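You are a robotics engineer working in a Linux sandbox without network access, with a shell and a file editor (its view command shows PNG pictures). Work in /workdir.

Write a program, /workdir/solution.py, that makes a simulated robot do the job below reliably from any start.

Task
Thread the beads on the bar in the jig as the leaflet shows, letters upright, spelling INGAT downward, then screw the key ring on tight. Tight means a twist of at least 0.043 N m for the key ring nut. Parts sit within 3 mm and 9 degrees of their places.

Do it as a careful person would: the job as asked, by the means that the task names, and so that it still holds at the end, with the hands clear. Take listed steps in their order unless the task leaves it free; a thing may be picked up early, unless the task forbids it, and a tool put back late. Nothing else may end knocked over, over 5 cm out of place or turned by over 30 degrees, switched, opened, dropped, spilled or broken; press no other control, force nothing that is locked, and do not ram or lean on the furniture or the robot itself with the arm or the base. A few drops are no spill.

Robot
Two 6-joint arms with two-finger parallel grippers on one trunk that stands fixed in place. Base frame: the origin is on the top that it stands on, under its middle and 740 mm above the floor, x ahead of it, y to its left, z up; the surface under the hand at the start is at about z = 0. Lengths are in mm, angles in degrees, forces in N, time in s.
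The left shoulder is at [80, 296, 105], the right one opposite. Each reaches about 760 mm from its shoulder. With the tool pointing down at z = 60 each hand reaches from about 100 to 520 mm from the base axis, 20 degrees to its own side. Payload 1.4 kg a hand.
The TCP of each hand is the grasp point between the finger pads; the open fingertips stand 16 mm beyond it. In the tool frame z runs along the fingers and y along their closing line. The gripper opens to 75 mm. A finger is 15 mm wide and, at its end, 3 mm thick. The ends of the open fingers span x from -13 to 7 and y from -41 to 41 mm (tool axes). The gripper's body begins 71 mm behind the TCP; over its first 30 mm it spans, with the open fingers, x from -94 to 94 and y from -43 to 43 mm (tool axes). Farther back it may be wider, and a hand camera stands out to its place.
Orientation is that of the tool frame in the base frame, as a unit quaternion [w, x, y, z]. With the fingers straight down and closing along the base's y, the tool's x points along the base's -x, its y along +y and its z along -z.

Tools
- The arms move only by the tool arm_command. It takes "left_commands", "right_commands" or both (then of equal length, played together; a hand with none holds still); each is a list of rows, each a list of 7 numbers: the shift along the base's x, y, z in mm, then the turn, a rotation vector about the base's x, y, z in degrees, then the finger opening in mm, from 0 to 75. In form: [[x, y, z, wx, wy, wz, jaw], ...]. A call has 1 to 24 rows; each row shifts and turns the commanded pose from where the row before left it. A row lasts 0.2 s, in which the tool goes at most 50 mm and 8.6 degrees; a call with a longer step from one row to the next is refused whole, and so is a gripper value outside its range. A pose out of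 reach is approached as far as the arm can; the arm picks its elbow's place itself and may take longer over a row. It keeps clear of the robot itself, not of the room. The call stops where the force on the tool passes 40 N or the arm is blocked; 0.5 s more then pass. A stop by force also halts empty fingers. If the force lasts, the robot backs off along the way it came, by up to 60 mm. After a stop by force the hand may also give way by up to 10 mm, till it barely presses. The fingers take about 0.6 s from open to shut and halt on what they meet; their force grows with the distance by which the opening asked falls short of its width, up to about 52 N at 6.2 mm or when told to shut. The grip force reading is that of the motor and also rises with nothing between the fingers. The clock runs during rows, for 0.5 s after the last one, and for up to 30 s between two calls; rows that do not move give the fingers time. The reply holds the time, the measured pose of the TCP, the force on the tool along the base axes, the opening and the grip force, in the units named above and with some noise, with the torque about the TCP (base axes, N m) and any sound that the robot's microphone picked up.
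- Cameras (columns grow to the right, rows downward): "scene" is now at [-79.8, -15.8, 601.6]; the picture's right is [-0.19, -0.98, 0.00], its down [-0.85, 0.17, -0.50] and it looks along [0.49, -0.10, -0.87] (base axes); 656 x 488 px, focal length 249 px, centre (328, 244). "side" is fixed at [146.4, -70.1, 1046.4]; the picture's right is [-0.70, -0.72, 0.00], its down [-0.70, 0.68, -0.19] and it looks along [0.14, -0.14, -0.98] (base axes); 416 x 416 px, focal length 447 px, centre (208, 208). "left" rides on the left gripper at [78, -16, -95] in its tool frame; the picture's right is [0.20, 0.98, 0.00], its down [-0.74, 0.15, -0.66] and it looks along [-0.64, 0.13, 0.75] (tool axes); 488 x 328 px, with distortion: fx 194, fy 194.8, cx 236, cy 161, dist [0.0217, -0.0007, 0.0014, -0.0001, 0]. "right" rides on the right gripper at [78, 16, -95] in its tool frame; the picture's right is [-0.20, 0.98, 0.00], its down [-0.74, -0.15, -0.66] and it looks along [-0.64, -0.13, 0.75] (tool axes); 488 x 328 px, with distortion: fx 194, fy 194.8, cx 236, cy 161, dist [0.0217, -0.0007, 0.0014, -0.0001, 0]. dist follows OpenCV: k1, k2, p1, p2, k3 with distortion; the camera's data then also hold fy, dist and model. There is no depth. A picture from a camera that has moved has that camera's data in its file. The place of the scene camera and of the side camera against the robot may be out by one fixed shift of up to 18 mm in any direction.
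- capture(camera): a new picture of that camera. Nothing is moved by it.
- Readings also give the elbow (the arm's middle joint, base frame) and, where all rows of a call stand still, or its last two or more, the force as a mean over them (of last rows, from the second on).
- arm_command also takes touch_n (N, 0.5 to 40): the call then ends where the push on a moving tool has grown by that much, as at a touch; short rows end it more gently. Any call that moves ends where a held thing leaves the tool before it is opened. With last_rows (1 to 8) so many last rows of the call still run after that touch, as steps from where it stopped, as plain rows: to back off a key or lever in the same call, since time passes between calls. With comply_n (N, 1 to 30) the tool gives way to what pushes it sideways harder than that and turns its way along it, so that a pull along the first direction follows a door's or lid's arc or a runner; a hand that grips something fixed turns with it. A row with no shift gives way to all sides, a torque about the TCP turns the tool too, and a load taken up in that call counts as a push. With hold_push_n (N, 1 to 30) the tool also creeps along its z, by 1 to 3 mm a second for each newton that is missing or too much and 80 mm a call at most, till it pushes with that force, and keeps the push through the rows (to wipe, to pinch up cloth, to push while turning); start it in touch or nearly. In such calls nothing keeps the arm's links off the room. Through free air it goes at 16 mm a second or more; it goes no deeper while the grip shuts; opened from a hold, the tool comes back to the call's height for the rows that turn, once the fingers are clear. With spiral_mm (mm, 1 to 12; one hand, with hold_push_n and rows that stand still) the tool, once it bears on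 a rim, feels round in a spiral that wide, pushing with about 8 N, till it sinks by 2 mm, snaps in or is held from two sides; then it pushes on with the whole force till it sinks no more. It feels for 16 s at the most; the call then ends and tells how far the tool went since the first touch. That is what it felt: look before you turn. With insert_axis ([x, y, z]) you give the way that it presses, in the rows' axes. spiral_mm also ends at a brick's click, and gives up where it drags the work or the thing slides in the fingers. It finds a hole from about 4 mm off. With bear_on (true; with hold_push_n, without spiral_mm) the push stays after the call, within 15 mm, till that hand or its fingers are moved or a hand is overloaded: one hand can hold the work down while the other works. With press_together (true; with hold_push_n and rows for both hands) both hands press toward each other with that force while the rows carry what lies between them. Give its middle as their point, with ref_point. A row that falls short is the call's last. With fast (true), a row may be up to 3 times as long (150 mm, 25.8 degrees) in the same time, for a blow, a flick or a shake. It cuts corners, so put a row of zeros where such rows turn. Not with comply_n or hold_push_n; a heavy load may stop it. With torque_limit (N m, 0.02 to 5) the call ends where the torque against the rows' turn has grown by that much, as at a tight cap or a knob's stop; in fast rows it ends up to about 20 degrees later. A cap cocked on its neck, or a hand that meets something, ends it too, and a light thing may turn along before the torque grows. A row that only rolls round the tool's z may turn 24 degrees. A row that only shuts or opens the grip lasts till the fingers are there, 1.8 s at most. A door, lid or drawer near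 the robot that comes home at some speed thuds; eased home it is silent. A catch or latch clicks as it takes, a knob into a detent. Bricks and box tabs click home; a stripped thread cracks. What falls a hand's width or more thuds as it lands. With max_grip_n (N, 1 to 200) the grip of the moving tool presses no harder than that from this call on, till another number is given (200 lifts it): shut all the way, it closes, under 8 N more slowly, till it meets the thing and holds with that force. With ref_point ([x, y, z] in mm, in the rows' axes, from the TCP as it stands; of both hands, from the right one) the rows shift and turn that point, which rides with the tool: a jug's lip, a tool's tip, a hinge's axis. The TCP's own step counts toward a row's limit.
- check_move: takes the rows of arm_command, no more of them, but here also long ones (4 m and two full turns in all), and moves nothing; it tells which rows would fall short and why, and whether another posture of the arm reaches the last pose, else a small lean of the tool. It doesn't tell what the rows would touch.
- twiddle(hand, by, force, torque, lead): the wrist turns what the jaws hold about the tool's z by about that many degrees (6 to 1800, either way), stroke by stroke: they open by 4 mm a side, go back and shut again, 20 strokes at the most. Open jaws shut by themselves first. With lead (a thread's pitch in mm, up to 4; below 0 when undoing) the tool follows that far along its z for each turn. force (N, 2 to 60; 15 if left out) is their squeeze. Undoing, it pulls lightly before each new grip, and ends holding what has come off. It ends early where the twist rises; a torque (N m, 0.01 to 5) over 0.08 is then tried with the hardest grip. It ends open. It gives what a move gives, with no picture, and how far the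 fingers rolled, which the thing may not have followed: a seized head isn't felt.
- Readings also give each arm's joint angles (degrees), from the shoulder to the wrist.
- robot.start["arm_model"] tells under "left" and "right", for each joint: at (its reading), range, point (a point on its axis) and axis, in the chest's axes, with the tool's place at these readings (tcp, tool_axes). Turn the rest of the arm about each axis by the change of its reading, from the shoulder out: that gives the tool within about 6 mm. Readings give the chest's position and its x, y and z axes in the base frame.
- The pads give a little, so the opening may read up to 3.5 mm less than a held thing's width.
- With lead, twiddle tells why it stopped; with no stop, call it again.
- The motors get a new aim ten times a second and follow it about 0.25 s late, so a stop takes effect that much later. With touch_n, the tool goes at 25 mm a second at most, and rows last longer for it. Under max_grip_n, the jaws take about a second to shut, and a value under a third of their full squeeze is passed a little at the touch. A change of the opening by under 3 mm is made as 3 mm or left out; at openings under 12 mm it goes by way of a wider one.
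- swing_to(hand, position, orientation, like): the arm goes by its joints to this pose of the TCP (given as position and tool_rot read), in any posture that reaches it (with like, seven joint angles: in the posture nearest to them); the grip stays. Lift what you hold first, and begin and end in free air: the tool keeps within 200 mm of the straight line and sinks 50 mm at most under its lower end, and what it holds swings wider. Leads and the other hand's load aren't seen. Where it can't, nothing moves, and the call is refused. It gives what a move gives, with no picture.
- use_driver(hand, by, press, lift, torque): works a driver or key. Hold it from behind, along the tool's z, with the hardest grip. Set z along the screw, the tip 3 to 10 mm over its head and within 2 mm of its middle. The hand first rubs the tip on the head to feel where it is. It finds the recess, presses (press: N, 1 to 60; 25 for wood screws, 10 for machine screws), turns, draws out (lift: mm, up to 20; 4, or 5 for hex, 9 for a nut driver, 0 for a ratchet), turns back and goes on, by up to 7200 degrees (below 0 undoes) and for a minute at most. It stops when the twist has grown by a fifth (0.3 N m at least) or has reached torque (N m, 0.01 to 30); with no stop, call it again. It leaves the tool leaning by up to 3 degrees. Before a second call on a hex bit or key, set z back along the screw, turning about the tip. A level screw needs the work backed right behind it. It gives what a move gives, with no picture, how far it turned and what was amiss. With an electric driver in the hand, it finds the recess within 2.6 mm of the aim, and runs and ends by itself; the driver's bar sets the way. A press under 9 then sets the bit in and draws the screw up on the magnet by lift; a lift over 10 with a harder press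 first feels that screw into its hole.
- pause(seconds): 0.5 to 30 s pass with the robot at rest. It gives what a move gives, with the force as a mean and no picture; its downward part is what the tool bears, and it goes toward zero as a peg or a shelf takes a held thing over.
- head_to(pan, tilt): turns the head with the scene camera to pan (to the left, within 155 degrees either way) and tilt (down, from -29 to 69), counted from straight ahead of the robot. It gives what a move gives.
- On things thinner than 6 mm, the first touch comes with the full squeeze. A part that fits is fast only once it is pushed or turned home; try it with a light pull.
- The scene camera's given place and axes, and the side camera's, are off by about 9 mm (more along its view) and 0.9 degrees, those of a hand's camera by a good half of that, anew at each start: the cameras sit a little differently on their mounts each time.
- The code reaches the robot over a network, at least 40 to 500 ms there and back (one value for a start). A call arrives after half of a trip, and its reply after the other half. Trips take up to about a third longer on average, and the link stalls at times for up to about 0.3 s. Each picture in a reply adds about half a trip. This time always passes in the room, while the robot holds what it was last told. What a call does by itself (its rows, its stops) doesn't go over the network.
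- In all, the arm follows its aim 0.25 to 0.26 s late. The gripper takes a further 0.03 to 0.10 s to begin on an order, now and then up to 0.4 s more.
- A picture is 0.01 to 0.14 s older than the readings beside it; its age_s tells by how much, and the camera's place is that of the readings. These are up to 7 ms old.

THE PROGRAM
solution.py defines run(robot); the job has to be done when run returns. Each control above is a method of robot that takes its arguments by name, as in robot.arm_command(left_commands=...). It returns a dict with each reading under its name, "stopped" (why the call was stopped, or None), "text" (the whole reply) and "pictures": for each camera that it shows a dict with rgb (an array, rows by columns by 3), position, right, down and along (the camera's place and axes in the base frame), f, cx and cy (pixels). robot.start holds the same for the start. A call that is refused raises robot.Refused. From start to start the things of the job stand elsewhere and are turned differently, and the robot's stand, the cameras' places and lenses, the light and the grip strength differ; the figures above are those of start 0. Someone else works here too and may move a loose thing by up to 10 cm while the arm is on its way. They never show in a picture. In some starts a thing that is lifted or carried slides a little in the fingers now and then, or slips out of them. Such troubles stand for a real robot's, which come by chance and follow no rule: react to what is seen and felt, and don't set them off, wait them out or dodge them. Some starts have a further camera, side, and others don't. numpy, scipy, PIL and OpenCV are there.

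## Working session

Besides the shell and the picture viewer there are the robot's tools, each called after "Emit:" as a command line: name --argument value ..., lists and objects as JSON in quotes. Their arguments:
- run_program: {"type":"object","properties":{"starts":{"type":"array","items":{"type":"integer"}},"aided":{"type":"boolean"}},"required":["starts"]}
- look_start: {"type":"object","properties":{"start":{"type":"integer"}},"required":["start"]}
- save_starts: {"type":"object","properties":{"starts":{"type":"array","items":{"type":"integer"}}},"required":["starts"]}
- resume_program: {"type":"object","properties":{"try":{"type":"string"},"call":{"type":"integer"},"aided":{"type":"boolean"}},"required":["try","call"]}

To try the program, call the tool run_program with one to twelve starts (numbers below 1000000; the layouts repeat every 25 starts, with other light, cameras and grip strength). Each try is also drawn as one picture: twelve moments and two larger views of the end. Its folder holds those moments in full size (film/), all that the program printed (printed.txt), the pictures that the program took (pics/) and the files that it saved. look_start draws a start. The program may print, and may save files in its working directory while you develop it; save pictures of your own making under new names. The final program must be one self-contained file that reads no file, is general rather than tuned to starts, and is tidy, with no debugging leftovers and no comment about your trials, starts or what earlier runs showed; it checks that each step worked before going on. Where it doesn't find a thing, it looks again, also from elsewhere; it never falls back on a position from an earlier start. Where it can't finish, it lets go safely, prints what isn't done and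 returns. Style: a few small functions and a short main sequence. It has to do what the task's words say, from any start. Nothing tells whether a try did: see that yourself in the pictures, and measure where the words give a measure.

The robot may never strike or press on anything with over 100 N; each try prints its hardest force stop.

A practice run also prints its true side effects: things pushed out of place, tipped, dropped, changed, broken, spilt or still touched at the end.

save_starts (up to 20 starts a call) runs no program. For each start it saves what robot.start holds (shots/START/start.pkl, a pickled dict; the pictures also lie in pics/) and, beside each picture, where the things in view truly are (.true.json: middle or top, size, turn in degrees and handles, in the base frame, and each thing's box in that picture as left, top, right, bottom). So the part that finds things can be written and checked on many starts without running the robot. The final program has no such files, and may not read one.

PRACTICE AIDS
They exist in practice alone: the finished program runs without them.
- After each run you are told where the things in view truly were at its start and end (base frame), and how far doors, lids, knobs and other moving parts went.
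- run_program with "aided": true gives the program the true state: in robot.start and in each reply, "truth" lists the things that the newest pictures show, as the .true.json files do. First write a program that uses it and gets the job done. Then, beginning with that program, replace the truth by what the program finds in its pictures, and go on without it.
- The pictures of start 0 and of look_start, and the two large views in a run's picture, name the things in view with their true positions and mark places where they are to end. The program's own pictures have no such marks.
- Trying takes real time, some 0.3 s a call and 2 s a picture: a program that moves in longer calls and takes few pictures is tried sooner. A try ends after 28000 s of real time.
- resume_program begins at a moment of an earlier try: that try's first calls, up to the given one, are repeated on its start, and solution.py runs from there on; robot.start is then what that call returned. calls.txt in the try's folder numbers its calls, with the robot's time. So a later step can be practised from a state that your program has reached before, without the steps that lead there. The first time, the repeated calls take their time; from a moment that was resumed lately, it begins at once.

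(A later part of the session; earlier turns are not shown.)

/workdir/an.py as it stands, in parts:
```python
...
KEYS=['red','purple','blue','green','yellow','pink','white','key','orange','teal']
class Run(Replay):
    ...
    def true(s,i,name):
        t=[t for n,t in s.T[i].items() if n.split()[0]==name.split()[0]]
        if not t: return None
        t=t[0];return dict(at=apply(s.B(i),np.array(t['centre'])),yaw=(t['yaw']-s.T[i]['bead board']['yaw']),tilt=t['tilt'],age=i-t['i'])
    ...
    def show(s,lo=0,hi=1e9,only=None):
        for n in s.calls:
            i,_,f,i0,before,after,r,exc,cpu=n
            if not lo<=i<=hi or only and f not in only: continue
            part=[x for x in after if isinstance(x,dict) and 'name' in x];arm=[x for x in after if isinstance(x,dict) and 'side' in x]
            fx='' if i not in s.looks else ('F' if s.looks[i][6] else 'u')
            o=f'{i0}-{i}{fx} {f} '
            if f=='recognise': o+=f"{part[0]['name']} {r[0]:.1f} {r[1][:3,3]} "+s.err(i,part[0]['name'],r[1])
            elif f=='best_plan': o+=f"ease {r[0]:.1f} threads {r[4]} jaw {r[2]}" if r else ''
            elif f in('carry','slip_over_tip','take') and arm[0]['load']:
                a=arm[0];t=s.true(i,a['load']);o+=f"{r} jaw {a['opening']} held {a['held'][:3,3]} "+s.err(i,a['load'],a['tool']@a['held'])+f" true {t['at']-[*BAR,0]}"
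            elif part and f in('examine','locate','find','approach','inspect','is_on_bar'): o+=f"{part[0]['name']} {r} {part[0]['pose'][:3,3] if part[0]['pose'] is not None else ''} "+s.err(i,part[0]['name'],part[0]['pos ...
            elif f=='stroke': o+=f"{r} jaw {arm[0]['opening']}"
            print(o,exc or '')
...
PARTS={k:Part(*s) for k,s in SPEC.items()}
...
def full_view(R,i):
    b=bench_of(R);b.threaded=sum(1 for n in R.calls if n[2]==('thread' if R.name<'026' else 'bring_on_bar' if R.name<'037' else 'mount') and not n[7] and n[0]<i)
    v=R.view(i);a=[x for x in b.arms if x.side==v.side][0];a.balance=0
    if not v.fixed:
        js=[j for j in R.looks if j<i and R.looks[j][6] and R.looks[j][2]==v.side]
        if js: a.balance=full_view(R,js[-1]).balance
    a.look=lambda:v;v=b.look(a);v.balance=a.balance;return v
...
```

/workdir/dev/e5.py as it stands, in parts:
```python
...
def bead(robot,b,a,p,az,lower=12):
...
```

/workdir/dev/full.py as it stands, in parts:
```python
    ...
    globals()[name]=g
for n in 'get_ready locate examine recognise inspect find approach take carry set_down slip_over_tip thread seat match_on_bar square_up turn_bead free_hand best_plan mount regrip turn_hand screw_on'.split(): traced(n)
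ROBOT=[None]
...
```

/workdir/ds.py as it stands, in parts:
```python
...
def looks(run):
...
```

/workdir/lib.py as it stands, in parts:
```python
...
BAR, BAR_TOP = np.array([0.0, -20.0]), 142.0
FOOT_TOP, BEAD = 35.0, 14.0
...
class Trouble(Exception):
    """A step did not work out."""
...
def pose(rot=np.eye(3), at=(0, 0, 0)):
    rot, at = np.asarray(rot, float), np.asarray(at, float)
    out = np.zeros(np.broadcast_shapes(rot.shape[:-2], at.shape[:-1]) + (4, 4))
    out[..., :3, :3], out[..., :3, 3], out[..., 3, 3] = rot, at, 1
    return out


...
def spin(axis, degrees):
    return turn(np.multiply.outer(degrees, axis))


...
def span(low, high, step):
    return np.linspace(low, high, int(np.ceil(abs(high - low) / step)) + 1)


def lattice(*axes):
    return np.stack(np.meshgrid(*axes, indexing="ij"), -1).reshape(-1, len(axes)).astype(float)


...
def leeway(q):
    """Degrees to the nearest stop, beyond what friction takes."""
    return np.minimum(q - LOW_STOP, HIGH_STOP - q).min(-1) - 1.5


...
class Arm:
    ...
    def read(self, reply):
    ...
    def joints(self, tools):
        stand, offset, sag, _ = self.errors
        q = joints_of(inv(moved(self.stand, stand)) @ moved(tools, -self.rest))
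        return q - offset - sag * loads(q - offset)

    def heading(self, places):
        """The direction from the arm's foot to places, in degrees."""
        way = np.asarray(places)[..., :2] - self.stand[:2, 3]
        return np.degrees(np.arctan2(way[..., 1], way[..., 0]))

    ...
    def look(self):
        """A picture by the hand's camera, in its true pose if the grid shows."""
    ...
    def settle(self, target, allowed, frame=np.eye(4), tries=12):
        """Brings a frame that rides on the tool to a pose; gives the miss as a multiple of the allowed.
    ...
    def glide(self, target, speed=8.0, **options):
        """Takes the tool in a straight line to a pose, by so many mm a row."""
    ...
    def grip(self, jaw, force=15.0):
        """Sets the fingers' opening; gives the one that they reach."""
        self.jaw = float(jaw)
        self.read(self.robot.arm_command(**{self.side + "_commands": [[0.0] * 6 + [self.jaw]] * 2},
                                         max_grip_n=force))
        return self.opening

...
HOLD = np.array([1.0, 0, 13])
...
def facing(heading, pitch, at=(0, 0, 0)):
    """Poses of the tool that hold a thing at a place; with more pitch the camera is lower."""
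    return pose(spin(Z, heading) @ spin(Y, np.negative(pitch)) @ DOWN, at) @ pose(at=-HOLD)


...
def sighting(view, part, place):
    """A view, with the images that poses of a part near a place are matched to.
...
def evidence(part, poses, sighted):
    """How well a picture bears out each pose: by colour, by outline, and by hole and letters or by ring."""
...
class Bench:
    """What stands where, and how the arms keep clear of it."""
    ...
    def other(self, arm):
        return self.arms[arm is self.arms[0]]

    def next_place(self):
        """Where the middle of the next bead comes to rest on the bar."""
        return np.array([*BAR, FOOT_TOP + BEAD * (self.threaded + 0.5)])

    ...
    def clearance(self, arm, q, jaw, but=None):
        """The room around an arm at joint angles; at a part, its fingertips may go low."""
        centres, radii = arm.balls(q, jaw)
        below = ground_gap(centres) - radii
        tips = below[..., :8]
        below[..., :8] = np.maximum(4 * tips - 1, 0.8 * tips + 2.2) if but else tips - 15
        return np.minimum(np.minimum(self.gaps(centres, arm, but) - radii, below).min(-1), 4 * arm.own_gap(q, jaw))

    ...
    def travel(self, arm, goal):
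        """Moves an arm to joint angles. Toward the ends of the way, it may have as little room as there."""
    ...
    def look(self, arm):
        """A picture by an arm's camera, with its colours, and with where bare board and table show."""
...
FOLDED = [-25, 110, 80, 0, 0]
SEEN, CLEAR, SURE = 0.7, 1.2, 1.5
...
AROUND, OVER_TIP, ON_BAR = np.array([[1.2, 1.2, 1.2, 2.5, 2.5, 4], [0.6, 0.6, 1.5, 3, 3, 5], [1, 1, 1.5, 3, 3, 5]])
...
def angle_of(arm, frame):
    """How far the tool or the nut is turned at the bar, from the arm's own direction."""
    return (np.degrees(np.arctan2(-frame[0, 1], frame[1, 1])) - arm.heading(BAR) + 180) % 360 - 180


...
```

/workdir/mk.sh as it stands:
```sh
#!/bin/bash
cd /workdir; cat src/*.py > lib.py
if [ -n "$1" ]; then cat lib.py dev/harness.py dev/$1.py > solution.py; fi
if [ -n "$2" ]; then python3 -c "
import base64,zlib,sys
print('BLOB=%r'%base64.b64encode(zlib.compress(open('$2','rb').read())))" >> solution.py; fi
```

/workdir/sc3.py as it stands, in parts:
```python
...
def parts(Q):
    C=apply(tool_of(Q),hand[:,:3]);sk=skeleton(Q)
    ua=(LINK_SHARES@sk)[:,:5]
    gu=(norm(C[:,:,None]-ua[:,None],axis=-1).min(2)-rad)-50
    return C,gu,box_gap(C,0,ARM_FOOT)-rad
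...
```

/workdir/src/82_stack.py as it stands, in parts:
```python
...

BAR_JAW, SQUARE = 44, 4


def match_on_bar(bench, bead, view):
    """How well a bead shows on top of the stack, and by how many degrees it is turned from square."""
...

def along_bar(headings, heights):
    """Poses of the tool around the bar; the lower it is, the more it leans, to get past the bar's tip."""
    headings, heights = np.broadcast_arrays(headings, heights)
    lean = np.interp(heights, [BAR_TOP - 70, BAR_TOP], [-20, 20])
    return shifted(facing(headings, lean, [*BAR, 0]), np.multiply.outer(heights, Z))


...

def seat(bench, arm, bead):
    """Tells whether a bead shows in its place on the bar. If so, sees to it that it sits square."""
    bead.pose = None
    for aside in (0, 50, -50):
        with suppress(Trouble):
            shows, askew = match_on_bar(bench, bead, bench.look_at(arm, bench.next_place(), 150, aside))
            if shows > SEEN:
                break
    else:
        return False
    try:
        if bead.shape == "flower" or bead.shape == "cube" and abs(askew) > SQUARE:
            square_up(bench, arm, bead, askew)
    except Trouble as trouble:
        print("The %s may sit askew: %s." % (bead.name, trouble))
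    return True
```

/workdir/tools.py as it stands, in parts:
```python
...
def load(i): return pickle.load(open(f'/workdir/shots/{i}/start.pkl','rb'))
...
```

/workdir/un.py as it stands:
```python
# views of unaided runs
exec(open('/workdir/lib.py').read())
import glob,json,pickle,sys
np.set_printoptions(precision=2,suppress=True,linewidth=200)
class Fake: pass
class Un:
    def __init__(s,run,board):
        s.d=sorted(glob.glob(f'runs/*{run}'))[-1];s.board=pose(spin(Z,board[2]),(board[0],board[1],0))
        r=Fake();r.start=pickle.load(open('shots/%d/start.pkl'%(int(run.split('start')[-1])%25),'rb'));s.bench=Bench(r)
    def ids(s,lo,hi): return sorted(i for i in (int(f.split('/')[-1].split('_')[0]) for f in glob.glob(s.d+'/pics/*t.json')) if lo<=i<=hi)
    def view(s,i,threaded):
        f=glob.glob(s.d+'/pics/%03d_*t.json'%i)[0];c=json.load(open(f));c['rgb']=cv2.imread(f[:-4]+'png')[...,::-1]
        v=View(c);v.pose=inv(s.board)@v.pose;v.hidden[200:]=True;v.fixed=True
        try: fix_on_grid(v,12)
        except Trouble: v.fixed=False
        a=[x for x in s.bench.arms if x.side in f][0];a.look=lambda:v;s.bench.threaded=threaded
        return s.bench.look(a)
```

```bash
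cd /workdir; export OMP_NUM_THREADS=1; python3 - <<'E'
s=open('src/82_stack.py').read()
i,j=s.index('def along_bar'),s.index('def seat')
s=s[:i]+'''def plan_squaring(bench, arm, bead, askew):
    """The tool's poses on its way to a bead on the bar: from the side, so that it passes the bar's tip."""
    headings, pitches = lattice(np.arange(0, 360, 90 if bead.shape == "cube" else 10), span(-30, 10, 5)).T
    places = bench.next_place() + spin(Z, headings)[:, None] @ WAY_IN[..., None] @ [1]
    ways = facing(headings[:, None], pitches[:, None], places)
    q = arm.joints(np.concatenate([ways, about_bar(askew) @ ways[:, -1:]], 1))
    room = np.minimum(leeway(q), bench.clearance(arm, q, BAR_JAW, bead) - 6).min(1)
    if room.max() < 0:
        raise Trouble("the hand cannot get at it")
    return ways[room.argmax()]


def about_bar(angle):
    return pose(at=[*BAR, 0]) @ pose(spin(Z, angle)) @ pose(at=[*-BAR, 0])


def square_up(bench, arm, bead, askew):
    """Looks closely at a bead on the bar, and turns it till it is square to the board."""
    (beside, _, above, around), arm.jaw = plan_squaring(bench, arm, bead, askew), BAR_JAW
    bench.travel(arm, arm.joints(beside))
    try:
        for _ in range(4):
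            arm.glide(above)
            shows, askew = match_on_bar(bench, bead, bench.look(arm))
            if shows < SEEN or abs(askew) <= SQUARE:
                return
            if arm.settle(about_bar(askew) @ around @ pose(at=HOLD), ON_BAR, pose(at=HOLD), tries=6) < 2.5:
                arm.grip(0)
                arm.glide(around)
                arm.grip(BAR_JAW)
        raise Trouble("it does not follow the fingers")
    finally:
        arm.grip(BAR_JAW)
        arm.glide(above)
        arm.glide(beside)


'''+s[j:]
s=s.replace('BAR_JAW, SQUARE = 44, 4\n','BAR_JAW, SQUARE = 44, 4\nWAY_IN = np.array([[45, 0, 20], [22, 0, 18], [0, 0, 16], [0, 0, 2.0]])\n')
s=s.replace("spin(Z, headings)[:, None] @ WAY_IN[..., None] @ [1]","WAY_IN @ spin(Z, -headings)")
open('src/82_stack.py','w').write(s)
E
./mk.sh;cat > u10.py <<'E'
from un import *
seen=set()
for n in [0,1,2,5,12,17,19,23]:
    r=Fake();r.start=pickle.load(open('shots/%d/start.pkl'%n,'rb'));b=Bench(r);arm=a=b.arms[0];a.fixes=[0]*5
    o=b.other(a);o.q=np.r_[50*np.sign(o.foot[1,3]),FOLDED];print(n,round(a.heading(BAR)))
    for k in range(6):
        b.threaded=k;bead=b.parts[k];s=''
        for askew in (-40,-20,0,20,40):
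            try:
                w=plan_squaring(b,a,bead,askew);q=a.joints(np.concatenate([w,about_bar(askew)@w[-1:]]))
                s+=f'  h{angle_of(a,w[-1]):4.0f} p{np.degrees(np.arcsin(-w[-1,2,0])):3.0f} l{leeway(q).min():3.0f} c{b.clearance(a,q,BAR_JAW,bead).min():3.0f}/{b.clearance(a,q[0],BAR_JAW):2.0f}'
            except Trouble: s+='  ----------------------'
        print('   ',k,s)
E
python3 u10.py
```

```text
0 56
    0   h  64 p-20 l  7 c 12/14  h  64 p-20 l  8 c 12/14  h  64 p-20 l  8 c 12/14  h -66 p-20 l  9 c 12/14  h -66 p-20 l  8 c 12/14
    1   h 124 p-20 l 15 c 12/28  h 124 p-20 l 15 c 12/28  h 124 p-20 l 15 c 12/28  h -56 p-20 l  3 c 12/28  h -56 p-20 l  3 c 12/28
    2   h 124 p-20 l 15 c 12/41  h 124 p-20 l 15 c 12/41  h 124 p-20 l 15 c 12/41  h -56 p-15 l  3 c 10/42  h -56 p-15 l  3 c 10/42
    3   h  34 p -0 l 10 c 13/40  h  34 p -0 l 10 c 13/40  h  34 p -0 l 10 c 13/40  h  34 p -0 l 10 c 13/40  h -56 p -0 l 11 c 13/40
    4   h  34 p -0 l  7 c 13/40  h  34 p -0 l  7 c 13/40  h  34 p -0 l  7 c 13/40  h  34 p -0 l  7 c 13/40  h -56 p -0 l  8 c 13/40
    5   h  34 p  5 l  9 c 13/40  h  34 p  5 l  9 c 13/40  h  34 p  5 l  9 c 13/40  h  34 p  5 l  9 c 13/40  h -56 p  5 l  8 c 13/40
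1 88
    0   h  92 p-20 l  7 c 12/15  h  72 p-20 l  6 c 12/15  h  72 p-20 l  6 c 12/15  h -78 p-20 l 10 c 12/14  h -88 p-20 l  6 c 12/15
    1   h -88 p-25 l  7 c 12/27  h  92 p-20 l 12 c 12/28  h -88 p-20 l 12 c 12/28  h -88 p-20 l 11 c 12/28  h  92 p-30 l  5 c 12/27
    2   h -88 p-25 l  7 c 12/41  h  92 p-20 l  9 c 12/41  h -88 p-20 l  9 c 12/41  h -88 p-20 l  8 c 12/41  h  92 p-30 l  5 c 12/41
    3   h  92 p -0 l 11 c 13/40  h  92 p -0 l 11 c 13/40  h -88 p -0 l 11 c 13/40  h -88 p -0 l 11 c 13/40  h -88 p -0 l 11 c 13/40
    4   h  92 p -0 l  8 c 13/40  h  92 p -0 l  8 c 13/40  h -88 p -0 l  8 c 13/40  h -88 p -0 l  8 c 13/40  h -88 p -0 l  8 c 13/40
    5   h   2 p 10 l 12 c 12/39  h   2 p 10 l 12 c 12/39  h   2 p 10 l 12 c 12/39  h   2 p 10 l 12 c 12/39  h   2 p 10 l 12 c 12/39
2 62
    0   h  88 p-20 l  6 c 12/17  h  78 p-20 l 10 c 12/16  h -72 p-20 l  7 c 12/14  h -72 p-20 l  7 c 12/14  h -92 p-20 l  8 c 12/17
    1   h 118 p-20 l 15 c 12/28  h 118 p-20 l 17 c 12/28  h 118 p-20 l 17 c 12/28  ----------------------  ----------------------
    2   h 118 p-20 l 12 c 12/41  h 118 p-20 l 17 c 12/41  h 118 p-20 l 17 c 12/41  h -62 p-15 l  0 c 10/42  ----------------------
    3   h -62 p -0 l  9 c 13/40  h -62 p -0 l  9 c 13/40  h -62 p -0 l  9 c 13/40  h -62 p -0 l  9 c 13/40  h -62 p -0 l  9 c 13/40
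    4   h 118 p -5 l  9 c 13/42  h 118 p -5 l  9 c 13/42  h 118 p -5 l  9 c 13/42  h  28 p  5 l  8 c 13/38  h -62 p  5 l  9 c 13/38
    5   h 118 p -5 l  8 c 13/42  h 118 p -5 l  8 c 13/42  h 118 p -5 l  8 c 13/42  h  28 p 10 l 11 c 12/39  h -62 p 10 l  9 c 12/39
5 68
    0   h 102 p-20 l  7 c 12/14  h  92 p-20 l 12 c 12/15  h -88 p-20 l 12 c 12/15  h -98 p-20 l 14 c 12/17  h-108 p-20 l  9 c 12/16
    1   h 112 p-20 l  9 c 12/28  h 112 p-20 l 19 c 12/28  h 112 p-20 l 21 c 12/28  h 112 p-30 l  0 c 12/27  ----------------------
    2   h 112 p-20 l  6 c 12/41  h 112 p-20 l 16 c 12/41  h 112 p-20 l 20 c 12/41  h 112 p-30 l  0 c 12/41  ----------------------
    3   h 112 p -0 l 11 c 13/40  h 112 p -0 l 11 c 13/40  h 112 p -0 l 11 c 13/40  h  22 p  5 l  7 c 13/36  h  22 p  5 l  7 c 13/36
    4   h 112 p -0 l  8 c 13/40  h 112 p -0 l  8 c 13/40  h 112 p -0 l  8 c 13/40  h  22 p 10 l 11 c 12/36  h  22 p 10 l 11 c 12/36
    5   h  22 p 10 l  7 c 12/39  h 112 p -5 l  7 c 13/42  h 112 p -5 l  7 c 13/42  h  22 p 10 l  7 c 12/39  h  22 p 10 l  7 c 12/39
12 54
    0   h  56 p-20 l  7 c 12/14  h  56 p-20 l  7 c 12/14  h  56 p-20 l  7 c 12/14  h -64 p-20 l  9 c 12/14  h -64 p-20 l  8 c 12/14
    1   h 126 p-20 l 13 c 12/28  h 126 p-20 l 13 c 12/28  h 126 p-20 l 13 c 12/28  h -54 p-20 l  3 c 12/28  h -54 p-20 l  3 c 12/28
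    2   h 126 p-20 l 13 c 12/41  h 126 p-20 l 13 c 12/41  h 126 p-20 l 13 c 12/41  h -54 p-15 l  4 c 10/42  h -54 p-15 l  4 c 10/42
    3   h  36 p -0 l 11 c 13/40  h  36 p -0 l 11 c 13/40  h  36 p -0 l 11 c 13/40  h -54 p -0 l 12 c 13/40  h -54 p -0 l 12 c 13/40
    4   h  36 p -0 l  8 c 13/40  h  36 p -0 l  8 c 13/40  h  36 p -0 l  8 c 13/40  h -54 p -0 l  9 c 13/40  h -54 p -0 l  9 c 13/40
    5   h  36 p  5 l  9 c 13/40  h  36 p  5 l  9 c 13/40  h  36 p  5 l  9 c 13/40  h -54 p  5 l  9 c 13/40  h -54 p  5 l  9 c 13/40
17 70
    0   h  70 p-20 l  7 c 12/16  h  70 p-20 l  8 c 12/16  h  70 p-20 l  8 c 12/16  h -70 p-20 l  8 c 12/15  h -70 p-20 l  7 c 12/15
    1   h 110 p-20 l 12 c 12/28  h 110 p-20 l 15 c 12/28  h 110 p-20 l 15 c 12/28  h 110 p-20 l 11 c 12/28  h -70 p-20 l  4 c 12/28
    2   h 110 p-20 l  9 c 12/41  h 110 p-20 l 12 c 12/41  h 110 p-20 l 12 c 12/41  h 110 p-20 l 11 c 12/41  h -70 p-15 l  5 c 10/42
    3   h  20 p -0 l  8 c 13/40  h  20 p -0 l  8 c 13/40  h  20 p -0 l  8 c 13/40  h  20 p -0 l  8 c 13/40  h  20 p -0 l  8 c 13/40
    4   h  20 p  5 l 10 c 13/38  h  20 p  5 l 10 c 13/38  h  20 p  5 l 10 c 13/38  h  20 p  5 l 10 c 13/38  h  20 p  5 l 10 c 13/38
    5   h  20 p 10 l 11 c 12/39  h  20 p 10 l 11 c 12/39  h  20 p 10 l 11 c 12/39  h  20 p 10 l 11 c 12/39  h  20 p 10 l 11 c 12/39
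19 76
    0   h  94 p-20 l  7 c 12/14  h  74 p-20 l  7 c 12/17  h -76 p-20 l  8 c 12/15  h -76 p-20 l  8 c 12/15  h -96 p-20 l  8 c 12/15
    1   h 104 p-20 l  8 c 12/28  h 104 p-20 l 17 c 12/28  h 104 p-20 l 20 c 12/28  h 104 p-20 l  8 c 12/28  ----------------------
    2   h 104 p-20 l  5 c 12/41  h 104 p-20 l 15 c 12/41  h 104 p-20 l 17 c 12/41  h 104 p-20 l  8 c 12/41  h -76 p-15 l  0 c 10/42
    3   h -76 p -0 l  8 c 13/40  h -76 p -0 l 10 c 13/40  h -76 p -0 l 10 c 13/40  h -76 p -0 l 10 c 13/40  h -76 p -0 l 10 c 13/40
    4   h -76 p -0 l  7 c 13/40  h -76 p -0 l  7 c 13/40  h -76 p -0 l  7 c 13/40  h -76 p -0 l  7 c 13/40  h -76 p -0 l  7 c 13/40
    5   h 104 p -0 l  7 c 13/41  h 104 p -5 l  7 c 13/42  h 104 p -5 l  7 c 13/42  h  14 p 10 l 11 c 12/39  h  14 p 10 l 11 c 12/39
23 64
    0   h 106 p-20 l 10 c 12/14  h  96 p-20 l 14 c 12/15  h  86 p-20 l 12 c 12/17  h -94 p-20 l 13 c 12/17  h-104 p-20 l  9 c 12/16
    1   h 116 p-20 l 12 c 12/28  h 116 p-20 l 17 c 12/28  h 116 p-20 l 17 c 12/28  ----------------------  ----------------------
    2   h 116 p-20 l  9 c 12/41  h 116 p-20 l 17 c 12/41  h 116 p-20 l 17 c 12/41  ----------------------  ----------------------
    3   h 116 p -0 l  7 c 13/40  h 116 p -0 l  7 c 13/40  h 116 p -0 l  7 c 13/40  h  26 p  5 l  8 c 13/36  h -64 p  5 l 10 c 13/36
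    4   h 116 p -0 l  7 c 13/40  h 116 p -0 l  7 c 13/40  h 116 p -0 l  7 c 13/40  h -64 p  5 l  7 c 13/38  h -64 p  5 l  7 c 13/38
    5   h  26 p 10 l  8 c 12/39  h 116 p -5 l  8 c 13/42  h 116 p -5 l  8 c 13/42  h  26 p 10 l  8 c 12/39  h -64 p 10 l  7 c 12/39
```

```bash
cd /workdir; export OMP_NUM_THREADS=1; python3 - <<'E'
s=open('src/82_stack.py').read()
i=s.index('def plan_squaring')
s=s[:i]+'''def about_bar(angles):
    return pose(spin(Z, angles), [*BAR, 0]) @ pose(at=[*-BAR, 0])


def plan_squaring(bench, arm, bead):
    """The tool's poses on its way to a bead on the bar: from the side, leaning to pass the bar's tip."""
    headings, pitches = lattice(np.arange(0, 360, 90 if bead.shape == "cube" else 10), span(-30, 10, 5)).T
    ways = facing(headings[:, None], pitches[:, None], bench.next_place() + WAY_IN @ spin(Z, -headings))
    q = arm.joints(np.concatenate([ways, about_bar([-NUDGE, NUDGE]) @ ways[:, -1:]], 1))
    room = np.minimum(leeway(q), bench.clearance(arm, q, BAR_JAW, bead) - 6).min(1)
    if room.max() < 0:
        raise Trouble("the hand cannot get at it")
    return ways[room.argmax()]


def square_up(bench, arm, bead):
    """Looks closely at a bead on the bar, and turns it bit by bit till it is square to the board."""
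    (beside, _, above, around), hold = plan_squaring(bench, arm, bead), pose(at=HOLD)
    arm.jaw = BAR_JAW
    bench.travel(arm, arm.joints(beside))
    try:
        for _ in range(7):
            arm.glide(above)
            shows, askew = match_on_bar(bench, bead, bench.look(arm))
            if shows < SEEN or abs(askew) <= SQUARE:
                return
            if arm.settle(about_bar(np.clip(askew, -NUDGE, NUDGE)) @ around @ hold, ON_BAR, hold, tries=6) < 2.5:
                arm.grip(0)
                arm.glide(around)
                arm.grip(BAR_JAW)
        raise Trouble("it does not follow the fingers")
    finally:
        arm.grip(BAR_JAW)
        arm.glide(above)
        arm.glide(beside)


'''+s[s.index('def seat'):].replace('square_up(bench, arm, bead, askew)','square_up(bench, arm, bead)')
s=s.replace('BAR_JAW, SQUARE = 44, 4\n','BAR_JAW, SQUARE, NUDGE = 44, 4, 14\n').replace('[[45, 0, 20], [22, 0, 18], [0, 0, 16]','[[45, 0, 26], [22, 0, 21], [0, 0, 16]')
open('src/82_stack.py','w').write(s)
E
sed -i 's/ turn_bead/ plan_squaring/' dev/full.py dev/askew.py
./mk.sh askew;cat > u10.py <<'E'
from un import *
seen=set()
for n in [0,1,2,3,4,5,6,7,8,9,10,12,13,14,15,16,17,19,20,21,22,23,24]:
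    r=Fake();r.start=pickle.load(open('shots/%d/start.pkl'%n,'rb'));b=Bench(r);arm=a=b.arms[0];a.fixes=[0]*5
    o=b.other(a);o.q=np.r_[50*np.sign(o.foot[1,3]),FOLDED];s=f'{n:2d} {a.heading(BAR):3.0f}'
    for k in range(6):
        b.threaded=k;bead=b.parts[k]
        try:
            w=plan_squaring(b,a,bead);q=a.joints(np.concatenate([w,about_bar([-NUDGE,NUDGE])@w[-1:]]))
            s+=f' | h{angle_of(a,w[-1]):4.0f} p{np.degrees(np.arcsin(-w[-1,2,0])):3.0f} l{leeway(q).min():3.0f} c{b.clearance(a,q,BAR_JAW,bead).min():3.0f}/{b.clearance(a,q[0],BAR_JAW):2.0f}'
        except Trouble: s+=' | ----------------------'
    print(s)
E
python3 u10.py; python3 lint.py
```

```text
 0  56 | h  64 p-20 l  7 c 12/19 | h 124 p-30 l  4 c 12/33 | h 124 p-30 l  4 c 12/42 | h  34 p -0 l  9 c 13/40 | h -56 p -0 l  7 c 13/41 | h  34 p  5 l  7 c 13/41
 1  88 | h -78 p-20 l  8 c 12/19 | h -88 p-20 l 10 c 12/33 | h -88 p-20 l  7 c 12/42 | h -88 p -0 l 10 c 13/40 | h  92 p -0 l  7 c 13/41 | h   2 p 10 l 10 c 12/40
 2  62 | h  78 p-20 l  8 c 12/21 | h 118 p-30 l  5 c 12/33 | h 118 p-30 l  5 c 12/42 | h -62 p -0 l  7 c 13/40 | h  28 p  5 l  7 c 13/39 | h  28 p 10 l 10 c 12/40
 3  92 | h -82 p-20 l  7 c 12/19 | h  88 p-20 l  7 c 12/33 | h -92 p-20 l  6 c 12/42 | h -92 p -0 l  7 c 13/40 | h  -2 p 10 l 10 c 12/37 | h  -2 p 10 l  6 c 12/40
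 4  89 | h -79 p-20 l  8 c 12/19 | h -89 p-20 l 10 c 12/33 | h -89 p-20 l  7 c 12/42 | h -89 p -0 l  9 c 13/40 | h   1 p 10 l 12 c 12/37 | h   1 p 10 l  9 c 12/40
 5  68 | h  82 p-20 l  7 c 12/22 | h 112 p-25 l  6 c 12/33 | h 112 p-25 l  6 c 12/42 | h -68 p  5 l  8 c 13/38 | h  22 p 10 l  9 c 12/37 | h 112 p-25 l  6 c 12/42
 6  57 | h -67 p-20 l  7 c 12/19 | h 123 p-30 l  4 c 12/33 | h 123 p-30 l  4 c 12/42 | h  33 p -0 l  9 c 13/40 | h -57 p -0 l  7 c 13/41 | h  33 p  5 l  7 c 13/41
 7  63 | h  77 p-20 l  7 c 12/21 | h 117 p-30 l  6 c 12/33 | h 117 p-30 l  6 c 12/42 | h  27 p  5 l  9 c 13/38 | h -63 p  5 l  7 c 13/39 | h  27 p 10 l  9 c 12/40
 8  62 | h  78 p-20 l  9 c 12/21 | h 118 p-30 l  5 c 12/33 | h 118 p-30 l  5 c 12/42 | h -62 p -0 l  8 c 13/40 | h  28 p  5 l  7 c 13/39 | h  28 p 10 l 10 c 12/40
 9  62 | h  78 p-20 l  7 c 12/21 | h 118 p-30 l  3 c 12/33 | h 118 p-30 l  3 c 12/42 | h  28 p  5 l  8 c 13/38 | h  28 p 10 l 11 c 12/37 | h  28 p 10 l  8 c 12/40
10  71 | h  79 p-20 l  8 c 12/22 | h 109 p-20 l 13 c 12/33 | h 109 p-20 l 13 c 12/42 | h -71 p -0 l  7 c 13/40 | h 109 p-10 l  7 c 12/42 | h  19 p 10 l  9 c 12/40
12  54 | h -64 p-20 l  8 c 12/19 | h -54 p-20 l  2 c 12/33 | h -54 p-15 l  3 c 10/42 | h  36 p -0 l 10 c 13/40 | h  36 p -0 l  7 c 13/41 | h  36 p  5 l  8 c 13/41
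13  66 | h  74 p-20 l  9 c 12/21 | h 114 p-25 l  8 c 12/33 | h 114 p-25 l  8 c 12/42 | h  24 p -0 l  7 c 13/40 | h -66 p -0 l  8 c 13/41 | h  24 p  5 l  7 c 13/41
14  72 | h  78 p-20 l  7 c 12/22 | h 108 p-20 l 15 c 12/33 | h 108 p-20 l 12 c 12/42 | h  18 p  5 l  9 c 13/38 | h  18 p 10 l 11 c 12/37 | h  18 p 10 l  8 c 12/40
15  70 | h -70 p-20 l  7 c 12/20 | h 110 p-20 l 13 c 12/33 | h 110 p-20 l 13 c 12/42 | h  20 p -0 l  7 c 13/40 | h  20 p  5 l 10 c 13/39 | h  20 p 10 l 12 c 12/40
16  88 | h  82 p-20 l  7 c 12/19 | h -88 p-20 l  7 c 12/33 | h  92 p-20 l  6 c 12/42 | h -88 p  5 l  7 c 13/38 | h   2 p 10 l 10 c 12/37 | h   2 p 10 l  6 c 12/40
17  70 | h  70 p-20 l  7 c 12/21 | h 110 p-20 l 14 c 12/33 | h 110 p-20 l 10 c 12/42 | h -70 p -0 l  8 c 13/40 | h  20 p  5 l  8 c 13/39 | h  20 p 10 l 10 c 12/40
19  76 | h -76 p-20 l  7 c 12/20 | h 104 p-20 l 15 c 12/33 | h 104 p-20 l 15 c 12/42 | h -76 p -0 l  9 c 13/40 | h 104 p -5 l  8 c 13/42 | h  14 p 10 l 10 c 12/40
20  71 | h  79 p-20 l  7 c 12/22 | h 109 p-20 l 13 c 12/33 | h 109 p-20 l 13 c 12/42 | h  19 p  5 l  8 c 13/38 | h  19 p 10 l 11 c 12/37 | h  19 p 10 l  8 c 12/40
21  63 | h -73 p-20 l  8 c 12/19 | h 117 p-30 l  6 c 12/33 | h 117 p-30 l  6 c 12/42 | h -63 p -0 l  9 c 13/40 | h  27 p  5 l  9 c 13/39 | h  27 p 10 l 12 c 12/40
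22  72 | h -72 p-20 l  7 c 12/20 | h 108 p-20 l 13 c 12/33 | h 108 p-20 l 13 c 12/42 | h -72 p -0 l  9 c 13/40 | h  18 p  5 l  8 c 13/39 | h  18 p 10 l 11 c 12/40
23  64 | h -84 p-20 l  9 c 12/20 | h 116 p-30 l  4 c 12/33 | h 116 p-30 l  4 c 12/42 | h -64 p  5 l  8 c 13/38 | h  26 p 10 l 10 c 12/37 | h  26 p 10 l  7 c 12/40
24  58 | h -68 p-20 l  7 c 12/19 | h 122 p-30 l  5 c 12/33 | h 122 p-30 l  5 c 12/42 | h  32 p -0 l  8 c 13/40 | h  32 p  5 l 10 c 13/39 | h  32 p 10 l 11 c 12/40
once: []
attrs never read set()
undefined {'trouble'}
1642 lines; >120: [] >110: 20
blank runs []
```

Emit:
run_program --starts '[225,226,230,237]' --aided true

```text
start 225: the program ran to its end; ended at 1543 s after 571 calls; force stops 0; side effects: none; picture: runs/050_start225/film.png
truly, at the start (base frame, mm): red flower bead middle [401.0, -309.0, 15.0], turned -172.0 degrees; purple letter bead middle [253.0, -38.0, 15.0], turned 131.0 degrees; blue letter bead middle [463.0, -197.0, 15.0], turned 58.0 degrees; green letter bead middle [202.0, -274.0, 7.0], turned 47.0 degrees; yellow letter bead middle [513.0, -246.0, 15.0], turned 58.0 degrees; pink letter bead middle [358.0, -171.0, 15.0], turned 133.0 degrees; white round bead middle [72.0, -70.0, 8.0], turned -133.0 degrees; key ring nut middle [459.0, -478.0, 15.0], turned 126.0 degrees; charm bar middle [318.0, -240.0, 76.0], turned -45.0 degrees; teal letter bead middle [477.0, -308.0, 15.0], turned -55.0 degrees; bead board middle [332.0, -226.0, 15.0], turned -45.0 degrees; orange letter bead middle [301.0, -124.0, 15.0], turned -48.0 degrees; bead charm leaflet middle [556.0, -69.0, 133.0], turned -42.0 degrees
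truly, at the end (base frame, mm): red flower bead middle [318.0, -241.0, 42.0], turned -173.0 degrees; purple letter bead middle [318.0, -241.0, 56.0], turned 131.0 degrees; blue letter bead middle [318.0, -241.0, 70.0], turned 43.0 degrees; green letter bead middle [319.0, -240.0, 84.0], turned -48.0 degrees; yellow letter bead middle [318.0, -241.0, 98.0], turned 43.0 degrees; pink letter bead middle [319.0, -241.0, 112.0], turned 134.0 degrees; white round bead middle [318.0, -241.0, 126.0], turned -43.0 degrees; key ring nut middle [318.0, -241.0, 154.0], turned 12.0 degrees; charm bar middle [318.0, -241.0, 76.0], turned -48.0 degrees; bead board middle [332.0, -226.0, 15.0], turned -45.0 degrees; orange letter bead middle [301.0, -124.0, 15.0], turned -48.0 degrees; teal letter bead middle [477.0, -308.0, 15.0], turned -55.0 degrees
The beads are on the bar and the key ring is tight.
calls 572 cpu 148 MB 287

start 226: the program ran to its end; ended at 1300 s after 508 calls; force stops 0; side effects: none; picture: runs/050_start226/film.png
truly, at the start (base frame, mm): red flower bead middle [195.0, 40.0, 15.0], turned 168.0 degrees; purple letter bead middle [359.0, 19.0, 15.0], turned 51.0 degrees; blue letter bead middle [108.0, -47.0, 15.0], turned 106.0 degrees; green letter bead middle [336.0, 88.0, 15.0], turned 99.0 degrees; yellow letter bead middle [367.0, 152.0, 15.0], turned -144.0 degrees; pink letter bead middle [547.0, 149.0, 15.0], turned -63.0 degrees; white round bead middle [227.0, 163.0, 8.0], turned 75.0 degrees; key ring nut middle [306.0, 200.0, 15.0], turned -169.0 degrees; orange letter bead middle [407.0, 88.0, 15.0], turned -138.0 degrees; teal letter bead middle [223.0, -88.0, 15.0], turned -145.0 degrees; charm bar middle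 [290.0, 71.0, 76.0], turned -135.0 degrees; bead board middle [304.0, 57.0, 15.0], turned -135.0 degrees; bead charm leaflet middle [552.0, -88.0, 133.0], turned -131.0 degrees
truly, at the end (base frame, mm): red flower bead middle [290.0, 71.0, 42.0], turned 158.0 degrees; purple letter bead middle [289.0, 71.0, 56.0], turned 130.0 degrees; blue letter bead middle [291.0, 71.0, 70.0], turned 130.0 degrees; green letter bead middle [290.0, 71.0, 84.0], turned -50.0 degrees; yellow letter bead middle [290.0, 70.0, 98.0], turned -142.0 degrees; pink letter bead middle [290.0, 71.0, 112.0], turned -50.0 degrees; white round bead middle [290.0, 71.0, 126.0], turned 74.0 degrees; key ring nut middle [290.0, 71.0, 154.0], turned -47.0 degrees; teal letter bead middle [223.0, -88.0, 15.0], turned -145.0 degrees; charm bar middle [290.0, 71.0, 76.0], turned -138.0 degrees; bead board middle [304.0, 57.0, 15.0], turned -135.0 degrees; orange letter bead middle [407.0, 88.0, 15.0], turned -138.0 degrees
The beads are on the bar and the key ring is tight.
calls 509 cpu 142 MB 280

start 230: the program ran to its end; ended at 1362 s after 605 calls; force stops 0; side effects: none; picture: runs/050_start230/film.png
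truly, at the start (base frame, mm): red flower bead middle [491.0, -293.0, 15.0], turned 129.0 degrees; purple letter bead middle [474.0, -112.0, 15.0], turned -35.0 degrees; blue letter bead middle [690.0, -291.0, 9.0], turned -135.0 degrees; green letter bead middle [408.0, -101.0, 15.0], turned 29.0 degrees; yellow letter bead middle [337.0, -10.0, 15.0], turned 98.0 degrees; pink letter bead middle [194.0, -93.0, 15.0], turned -166.0 degrees; white round bead middle [220.0, -21.0, 15.0], turned 141.0 degrees; key ring nut middle [397.0, -278.0, 15.0], turned -170.0 degrees; charm bar middle [389.0, -170.0, 76.0], turned -45.0 degrees; bead board middle [403.0, -156.0, 15.0], turned -45.0 degrees; teal letter bead middle [548.0, -237.0, 15.0], turned -55.0 degrees; orange letter bead middle [371.0, -53.0, 15.0], turned -48.0 degrees; bead charm leaflet middle [605.0, 1.0, 133.0], turned -51.0 degrees
truly, at the end (base frame, mm): red flower bead middle [389.0, -170.0, 42.0], turned 124.0 degrees; purple letter bead middle [389.0, -170.0, 56.0], turned 44.0 degrees; blue letter bead middle [389.0, -170.0, 70.0], turned 135.0 degrees; green letter bead middle [389.0, -170.0, 84.0], turned 44.0 degrees; yellow letter bead middle [389.0, -170.0, 98.0], turned 131.0 degrees; pink letter bead middle [389.0, -170.0, 112.0], turned -137.0 degrees; white round bead middle [389.0, -170.0, 126.0], turned 146.0 degrees; key ring nut middle [389.0, -170.0, 154.0], turned 11.0 degrees; charm bar middle [389.0, -170.0, 76.0], turned -48.0 degrees; bead board middle [403.0, -156.0, 15.0], turned -45.0 degrees
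The beads are on the bar and the key ring is tight.
calls 606 cpu 144 MB 279

start 237: the program ran to its end; ended at 1420 s after 577 calls; force stops 0; side effects: none; picture: runs/050_start237/film.png
truly, at the start (base frame, mm): red flower bead middle [371.0, -142.0, 8.0], turned 178.0 degrees; purple letter bead middle [216.0, 118.0, 15.0], turned -19.0 degrees; blue letter bead middle [309.0, 153.0, 15.0], turned 105.0 degrees; green letter bead middle [182.0, 428.0, 15.0], turned 74.0 degrees; yellow letter bead middle [376.0, 222.0, 15.0], turned -42.0 degrees; pink letter bead middle [332.0, 78.0, 15.0], turned 78.0 degrees; white round bead middle [303.0, 339.0, 15.0], turned -90.0 degrees; key ring nut middle [198.0, 8.0, 15.0], turned -40.0 degrees; orange letter bead middle [325.0, 250.0, 15.0], turned -93.0 degrees; bead charm leaflet middle [535.0, 242.0, 133.0], turned -89.0 degrees; charm bar middle [255.0, 155.0, 76.0], turned -90.0 degrees; bead board middle [275.0, 155.0, 15.0], turned -90.0 degrees; teal letter bead middle [320.0, -5.0, 15.0], turned -100.0 degrees
truly, at the end (base frame, mm): red flower bead middle [255.0, 156.0, 42.0], turned 87.0 degrees; purple letter bead middle [255.0, 155.0, 56.0], turned -4.0 degrees; blue letter bead middle [255.0, 154.0, 70.0], turned 83.0 degrees; green letter bead middle [254.0, 155.0, 84.0], turned 89.0 degrees; yellow letter bead middle [254.0, 155.0, 98.0], turned -3.0 degrees; pink letter bead middle [254.0, 155.0, 112.0], turned 88.0 degrees; white round bead middle [255.0, 155.0, 126.0], turned -94.0 degrees; key ring nut middle [255.0, 155.0, 154.0], turned -30.0 degrees; orange letter bead middle [325.0, 250.0, 15.0], turned -93.0 degrees; charm bar middle [255.0,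 155.0, 76.0], turned -92.0 degrees; bead board middle [275.0, 155.0, 15.0], turned -90.0 degrees; bead charm leaflet middle [535.0, 242.0, 133.0], turned -89.0 degrees
The beads are on the bar and the key ring is tight.
calls 578 cpu 176 MB 314
```

```bash
cd /workdir; export OMP_NUM_THREADS=1; cat > u11.py <<'E'
from an import *
import glob
for d in sorted(glob.glob(f'runs/{sys.argv[1]}*')):
    R=Run(d[5:]);n=len(R.log)-1;print(d[5:]);o={}
    for c in R.calls:
        i,_,fn,i0,before,after,r,exc,cpu=c
        if fn=='match_on_bar':
            k=after[1]['name'].split()[0];m=60 if k=='red' else 90;t=R.true(i,k)
            if k=='white': continue
            w=R.looks[i][3][:3,3]-t['at']
            o.setdefault(k,[]).append(f"[{i}{'' if R.looks[i][6] else 'u'} a{np.degrees(np.arccos(w[2]/norm(w))):.0f} s{r[0]:.1f} e{r[1]:.0f}/t{(t['yaw']+m/2)%m-m/2:.0f}]")
        if fn=='square_up':
            k=after[2]['name'].split()[0];s=after[1]['side']
            F=max(norm(R.log[j][2][s+'_ft_force']) for j in range(i0+1,i+1) if s+'_ft_force' in R.log[j][2])
            o[k].append(f"F{F:.0f} {exc or ''}")
    for k,v in o.items():
        m=60 if k=='red' else 90;print('  ',k[:3],*v,'end %.0f'%((R.true(n,k)['yaw']+m/2)%m-m/2))
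E
python3 u11.py 050
```

```text
050_start225
   red [49 a62 s1.4 e-20/t-26] [53 a14 s1.2 e-26/t-26] [60 a16 s1.3 e-12/t-15] [67 a15 s1.2 e-4/t-5] F3  end -8
   pur [99 a30 s2.0 e-13/t-15] [103 a7 s1.5 e-15/t-15] [111 a8 s1.4 e3/t-1] F1  end -4
   blu [145 a36 s2.4 e15/t12] [149 a8 s1.5 e9/t12] [158 a8 s1.5 e-5/t-2] [165 a7 s1.6 e1/t1] F1  end -2
   gre [222 a29 s2.4 e7/t4] [225 a31 s2.2 e5/t4] [232 a31 s2.4 e5/t1] [238 a32 s2.3 e5/t0] [244 a32 s2.1 e3/t0] F2  end -3
   yel [281 a31 s2.7 e11/t12] [284 a32 s2.6 e17/t12] [293 a33 s2.8 e1/t1] F1  end -2
   pin [322 a32 s2.1 e19/t18] [325 a35 s2.1 e19/t18] [333 a37 s1.7 e1/t0] F2  end -1
050_start226
   red [54 a62 s1.7 e-2/t-3] [59 a16 s1.2 e-2/t-3] F2  end -7
   pur [92 a66 s2.2 e25/t22] [96 a17 s1.6 e23/t22] [104 a16 s1.5 e-1/t-1] F2  end -5
   blu [136 a38 s2.3 e5/t5] [139 a16 s2.0 e5/t5] [145 a16 s1.8 e-1/t0] F2  end -5
   gre [202 a36 s2.2 e15/t12] [206 a33 s2.0 e15/t12] [213 a33 s1.9 e3/t0] F2  end -5
   yel [248 a31 s2.5 e-7/t-8] [251 a33 s2.0 e-7/t-8] [257 a33 s2.0 e1/t0] F2  end -7
   pin [286 a35 s2.1 e19/t18] [289 a43 s1.7 e21/t18] [296 a43 s1.9 e3/t0] F1  end -5
050_start230
   red [52 a60 s1.7 e-24/t-19] [57 a15 s1.6 e-18/t-19] [64 a16 s1.6 e-10/t-8] [71 a16 s1.6 e-12/t-11] [78 a16 s1.7 e-4/t-5] F3  end -11
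   pur [114 a69 s2.9 e21/t23] [118 a9 s1.7 e25/t23] [127 a10 s1.6 e-1/t0] F3  end -1
   blu [207 a42 s2.8 e-9/t-9] [211 a10 s1.4 e-5/t-9] [218 a10 s1.7 e5/t0] [225 a9 s1.7 e3/t0] F2  end 0
   gre [263 a46 s2.9 e-11/t-8] [267 a38 s2.8 e-7/t-8] [277 a37 s2.6 e-3/t0] F2  end -1
   yel [313 a33 s3.0 e-21/t-20] [316 a42 s3.0 e-19/t-20] [322 a42 s2.7 e-1/t0] F2  end -4
   pin [353 a37 s2.4 e15/t15] [357 a10 s1.5 e17/t15] [366 a9 s1.5 e1/t0] F2  end -2
050_start237
   red [81 a55 s1.5 e-28/t28] [85 a15 s1.3 e26/t28] [92 a15 s1.4 e14/t14] [98 a15 s1.4 e6/t4] [104 a15 s1.3 e0/t0] F3  end -3
   pur [160 a35 s1.9 e1/t-2] end -4
   blu [188 a35 s2.2 e-1/t-5] end -7
   gre [224 a34 s2.0 e9/t7] [227 a32 s2.1 e5/t7] [234 a32 s2.0 e1/t0] F1  end -1
   yel [268 a35 s2.5 e-5/t-5] [271 a32 s2.3 e-3/t-5] F2  end -3
   pin [303 a38 s2.1 e-5/t-9] [306 a36 s1.6 e-11/t-9] [313 a36 s1.7 e3/t0] F2  end -2
```

```bash
cd /workdir; export OMP_NUM_THREADS=1; cat > u12.py <<'E'
from an import *
import glob
out=[]
for d in sorted(glob.glob('runs/050*')+glob.glob('runs/047*')):
    R=Run(d[5:])
    for c in R.calls:
        i,_,fn,i0,before,after,r,exc,cpu=c
        if fn not in('match_on_bar','is_on_bar'): continue
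        k=after[1 if fn[0]=='m' else 2]['name'].split()[0]
        if k=='white': continue
        bead=PARTS[k];m=bead.period;n=KEYS.index(k)
        view=full_view(R,i);view.board,view.clutter=~view.hidden,view.hidden
        place=np.array([*BAR,FOOT_TOP+BEAD*(n+0.5)]);sg=sighting(view,bead,place);t=R.true(i,k)
        ang=np.arange(0,m,2.);poses=pose(spin(Z,ang)[:,None],place+lattice([-1,0,1],[-1,0,1],span(-3,3,1.5)))
        e=np.array([evidence(bead,p,sg) for p in poses]);w=view.pose[:3,3]-place
        out.append((k,np.degrees(np.arccos(w[2]/norm(w))),norm(w),t['yaw'],m,e))
pickle.dump(out,open('tmp/u12.pkl','wb'))
E
python3 u12.py; cat > u13.py <<'E'
from an import *
out=pickle.load(open('tmp/u12.pkl','rb'))
for name,sel in (('flower close',lambda o:o[0]=='red' and o[1]<25),('flower far',lambda o:o[0]=='red' and o[1]>25),('cube close',lambda o:o[0]!='red' and o[2]<160),('cube far',lambda o:o[0]!='red' and o[2]>=160)):
    S=[o for o in out if sel(o)];print(name,len(S))
    for K in (1000,60,30,15,8):
        E=[]
        for k,a,d,y,m,e in S:
            s=e.sum(1);w=np.exp(K*(s-s.max())).sum(1);est=np.angle(w@np.exp(2j*np.pi*np.arange(0,m,2.)/m))*m/2/np.pi
            E.append((est-y+m/2)%m-m/2)
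        print('  K',K,'mean %.1f std %.1f max %.1f'%(np.mean(E),np.std(E),np.abs(E).max()))
E
python3 u13.py
```

```text
flower close 12
  K 1000 mean -0.3 std 1.8 max 3.0
  K 60 mean -0.2 std 1.4 max 2.9
  K 30 mean -0.0 std 1.0 max 2.0
  K 15 mean 0.2 std 0.7 max 1.1
  K 8 mean 0.1 std 0.7 max 1.6
flower far 10
  K 1000 mean -4.2 std 8.3 max 26.1
  K 60 mean -3.7 std 7.4 max 21.3
  K 30 mean -3.8 std 7.8 max 21.8
  K 15 mean -3.9 std 8.2 max 22.3
  K 8 mean -3.9 std 8.2 max 21.3
cube close 42
  K 1000 mean 1.0 std 2.4 max 7.0
  K 60 mean 0.9 std 2.0 max 5.4
  K 30 mean 0.7 std 1.7 max 4.1
  K 15 mean 0.6 std 1.6 max 4.2
  K 8 mean 0.4 std 1.6 max 5.6
cube far 47
  K 1000 mean 1.3 std 2.0 max 6.4
  K 60 mean 1.1 std 1.7 max 5.9
  K 30 mean 1.0 std 1.6 max 5.7
  K 15 mean 0.8 std 1.4 max 4.6
  K 8 mean 0.6 std 1.2 max 3.9
```

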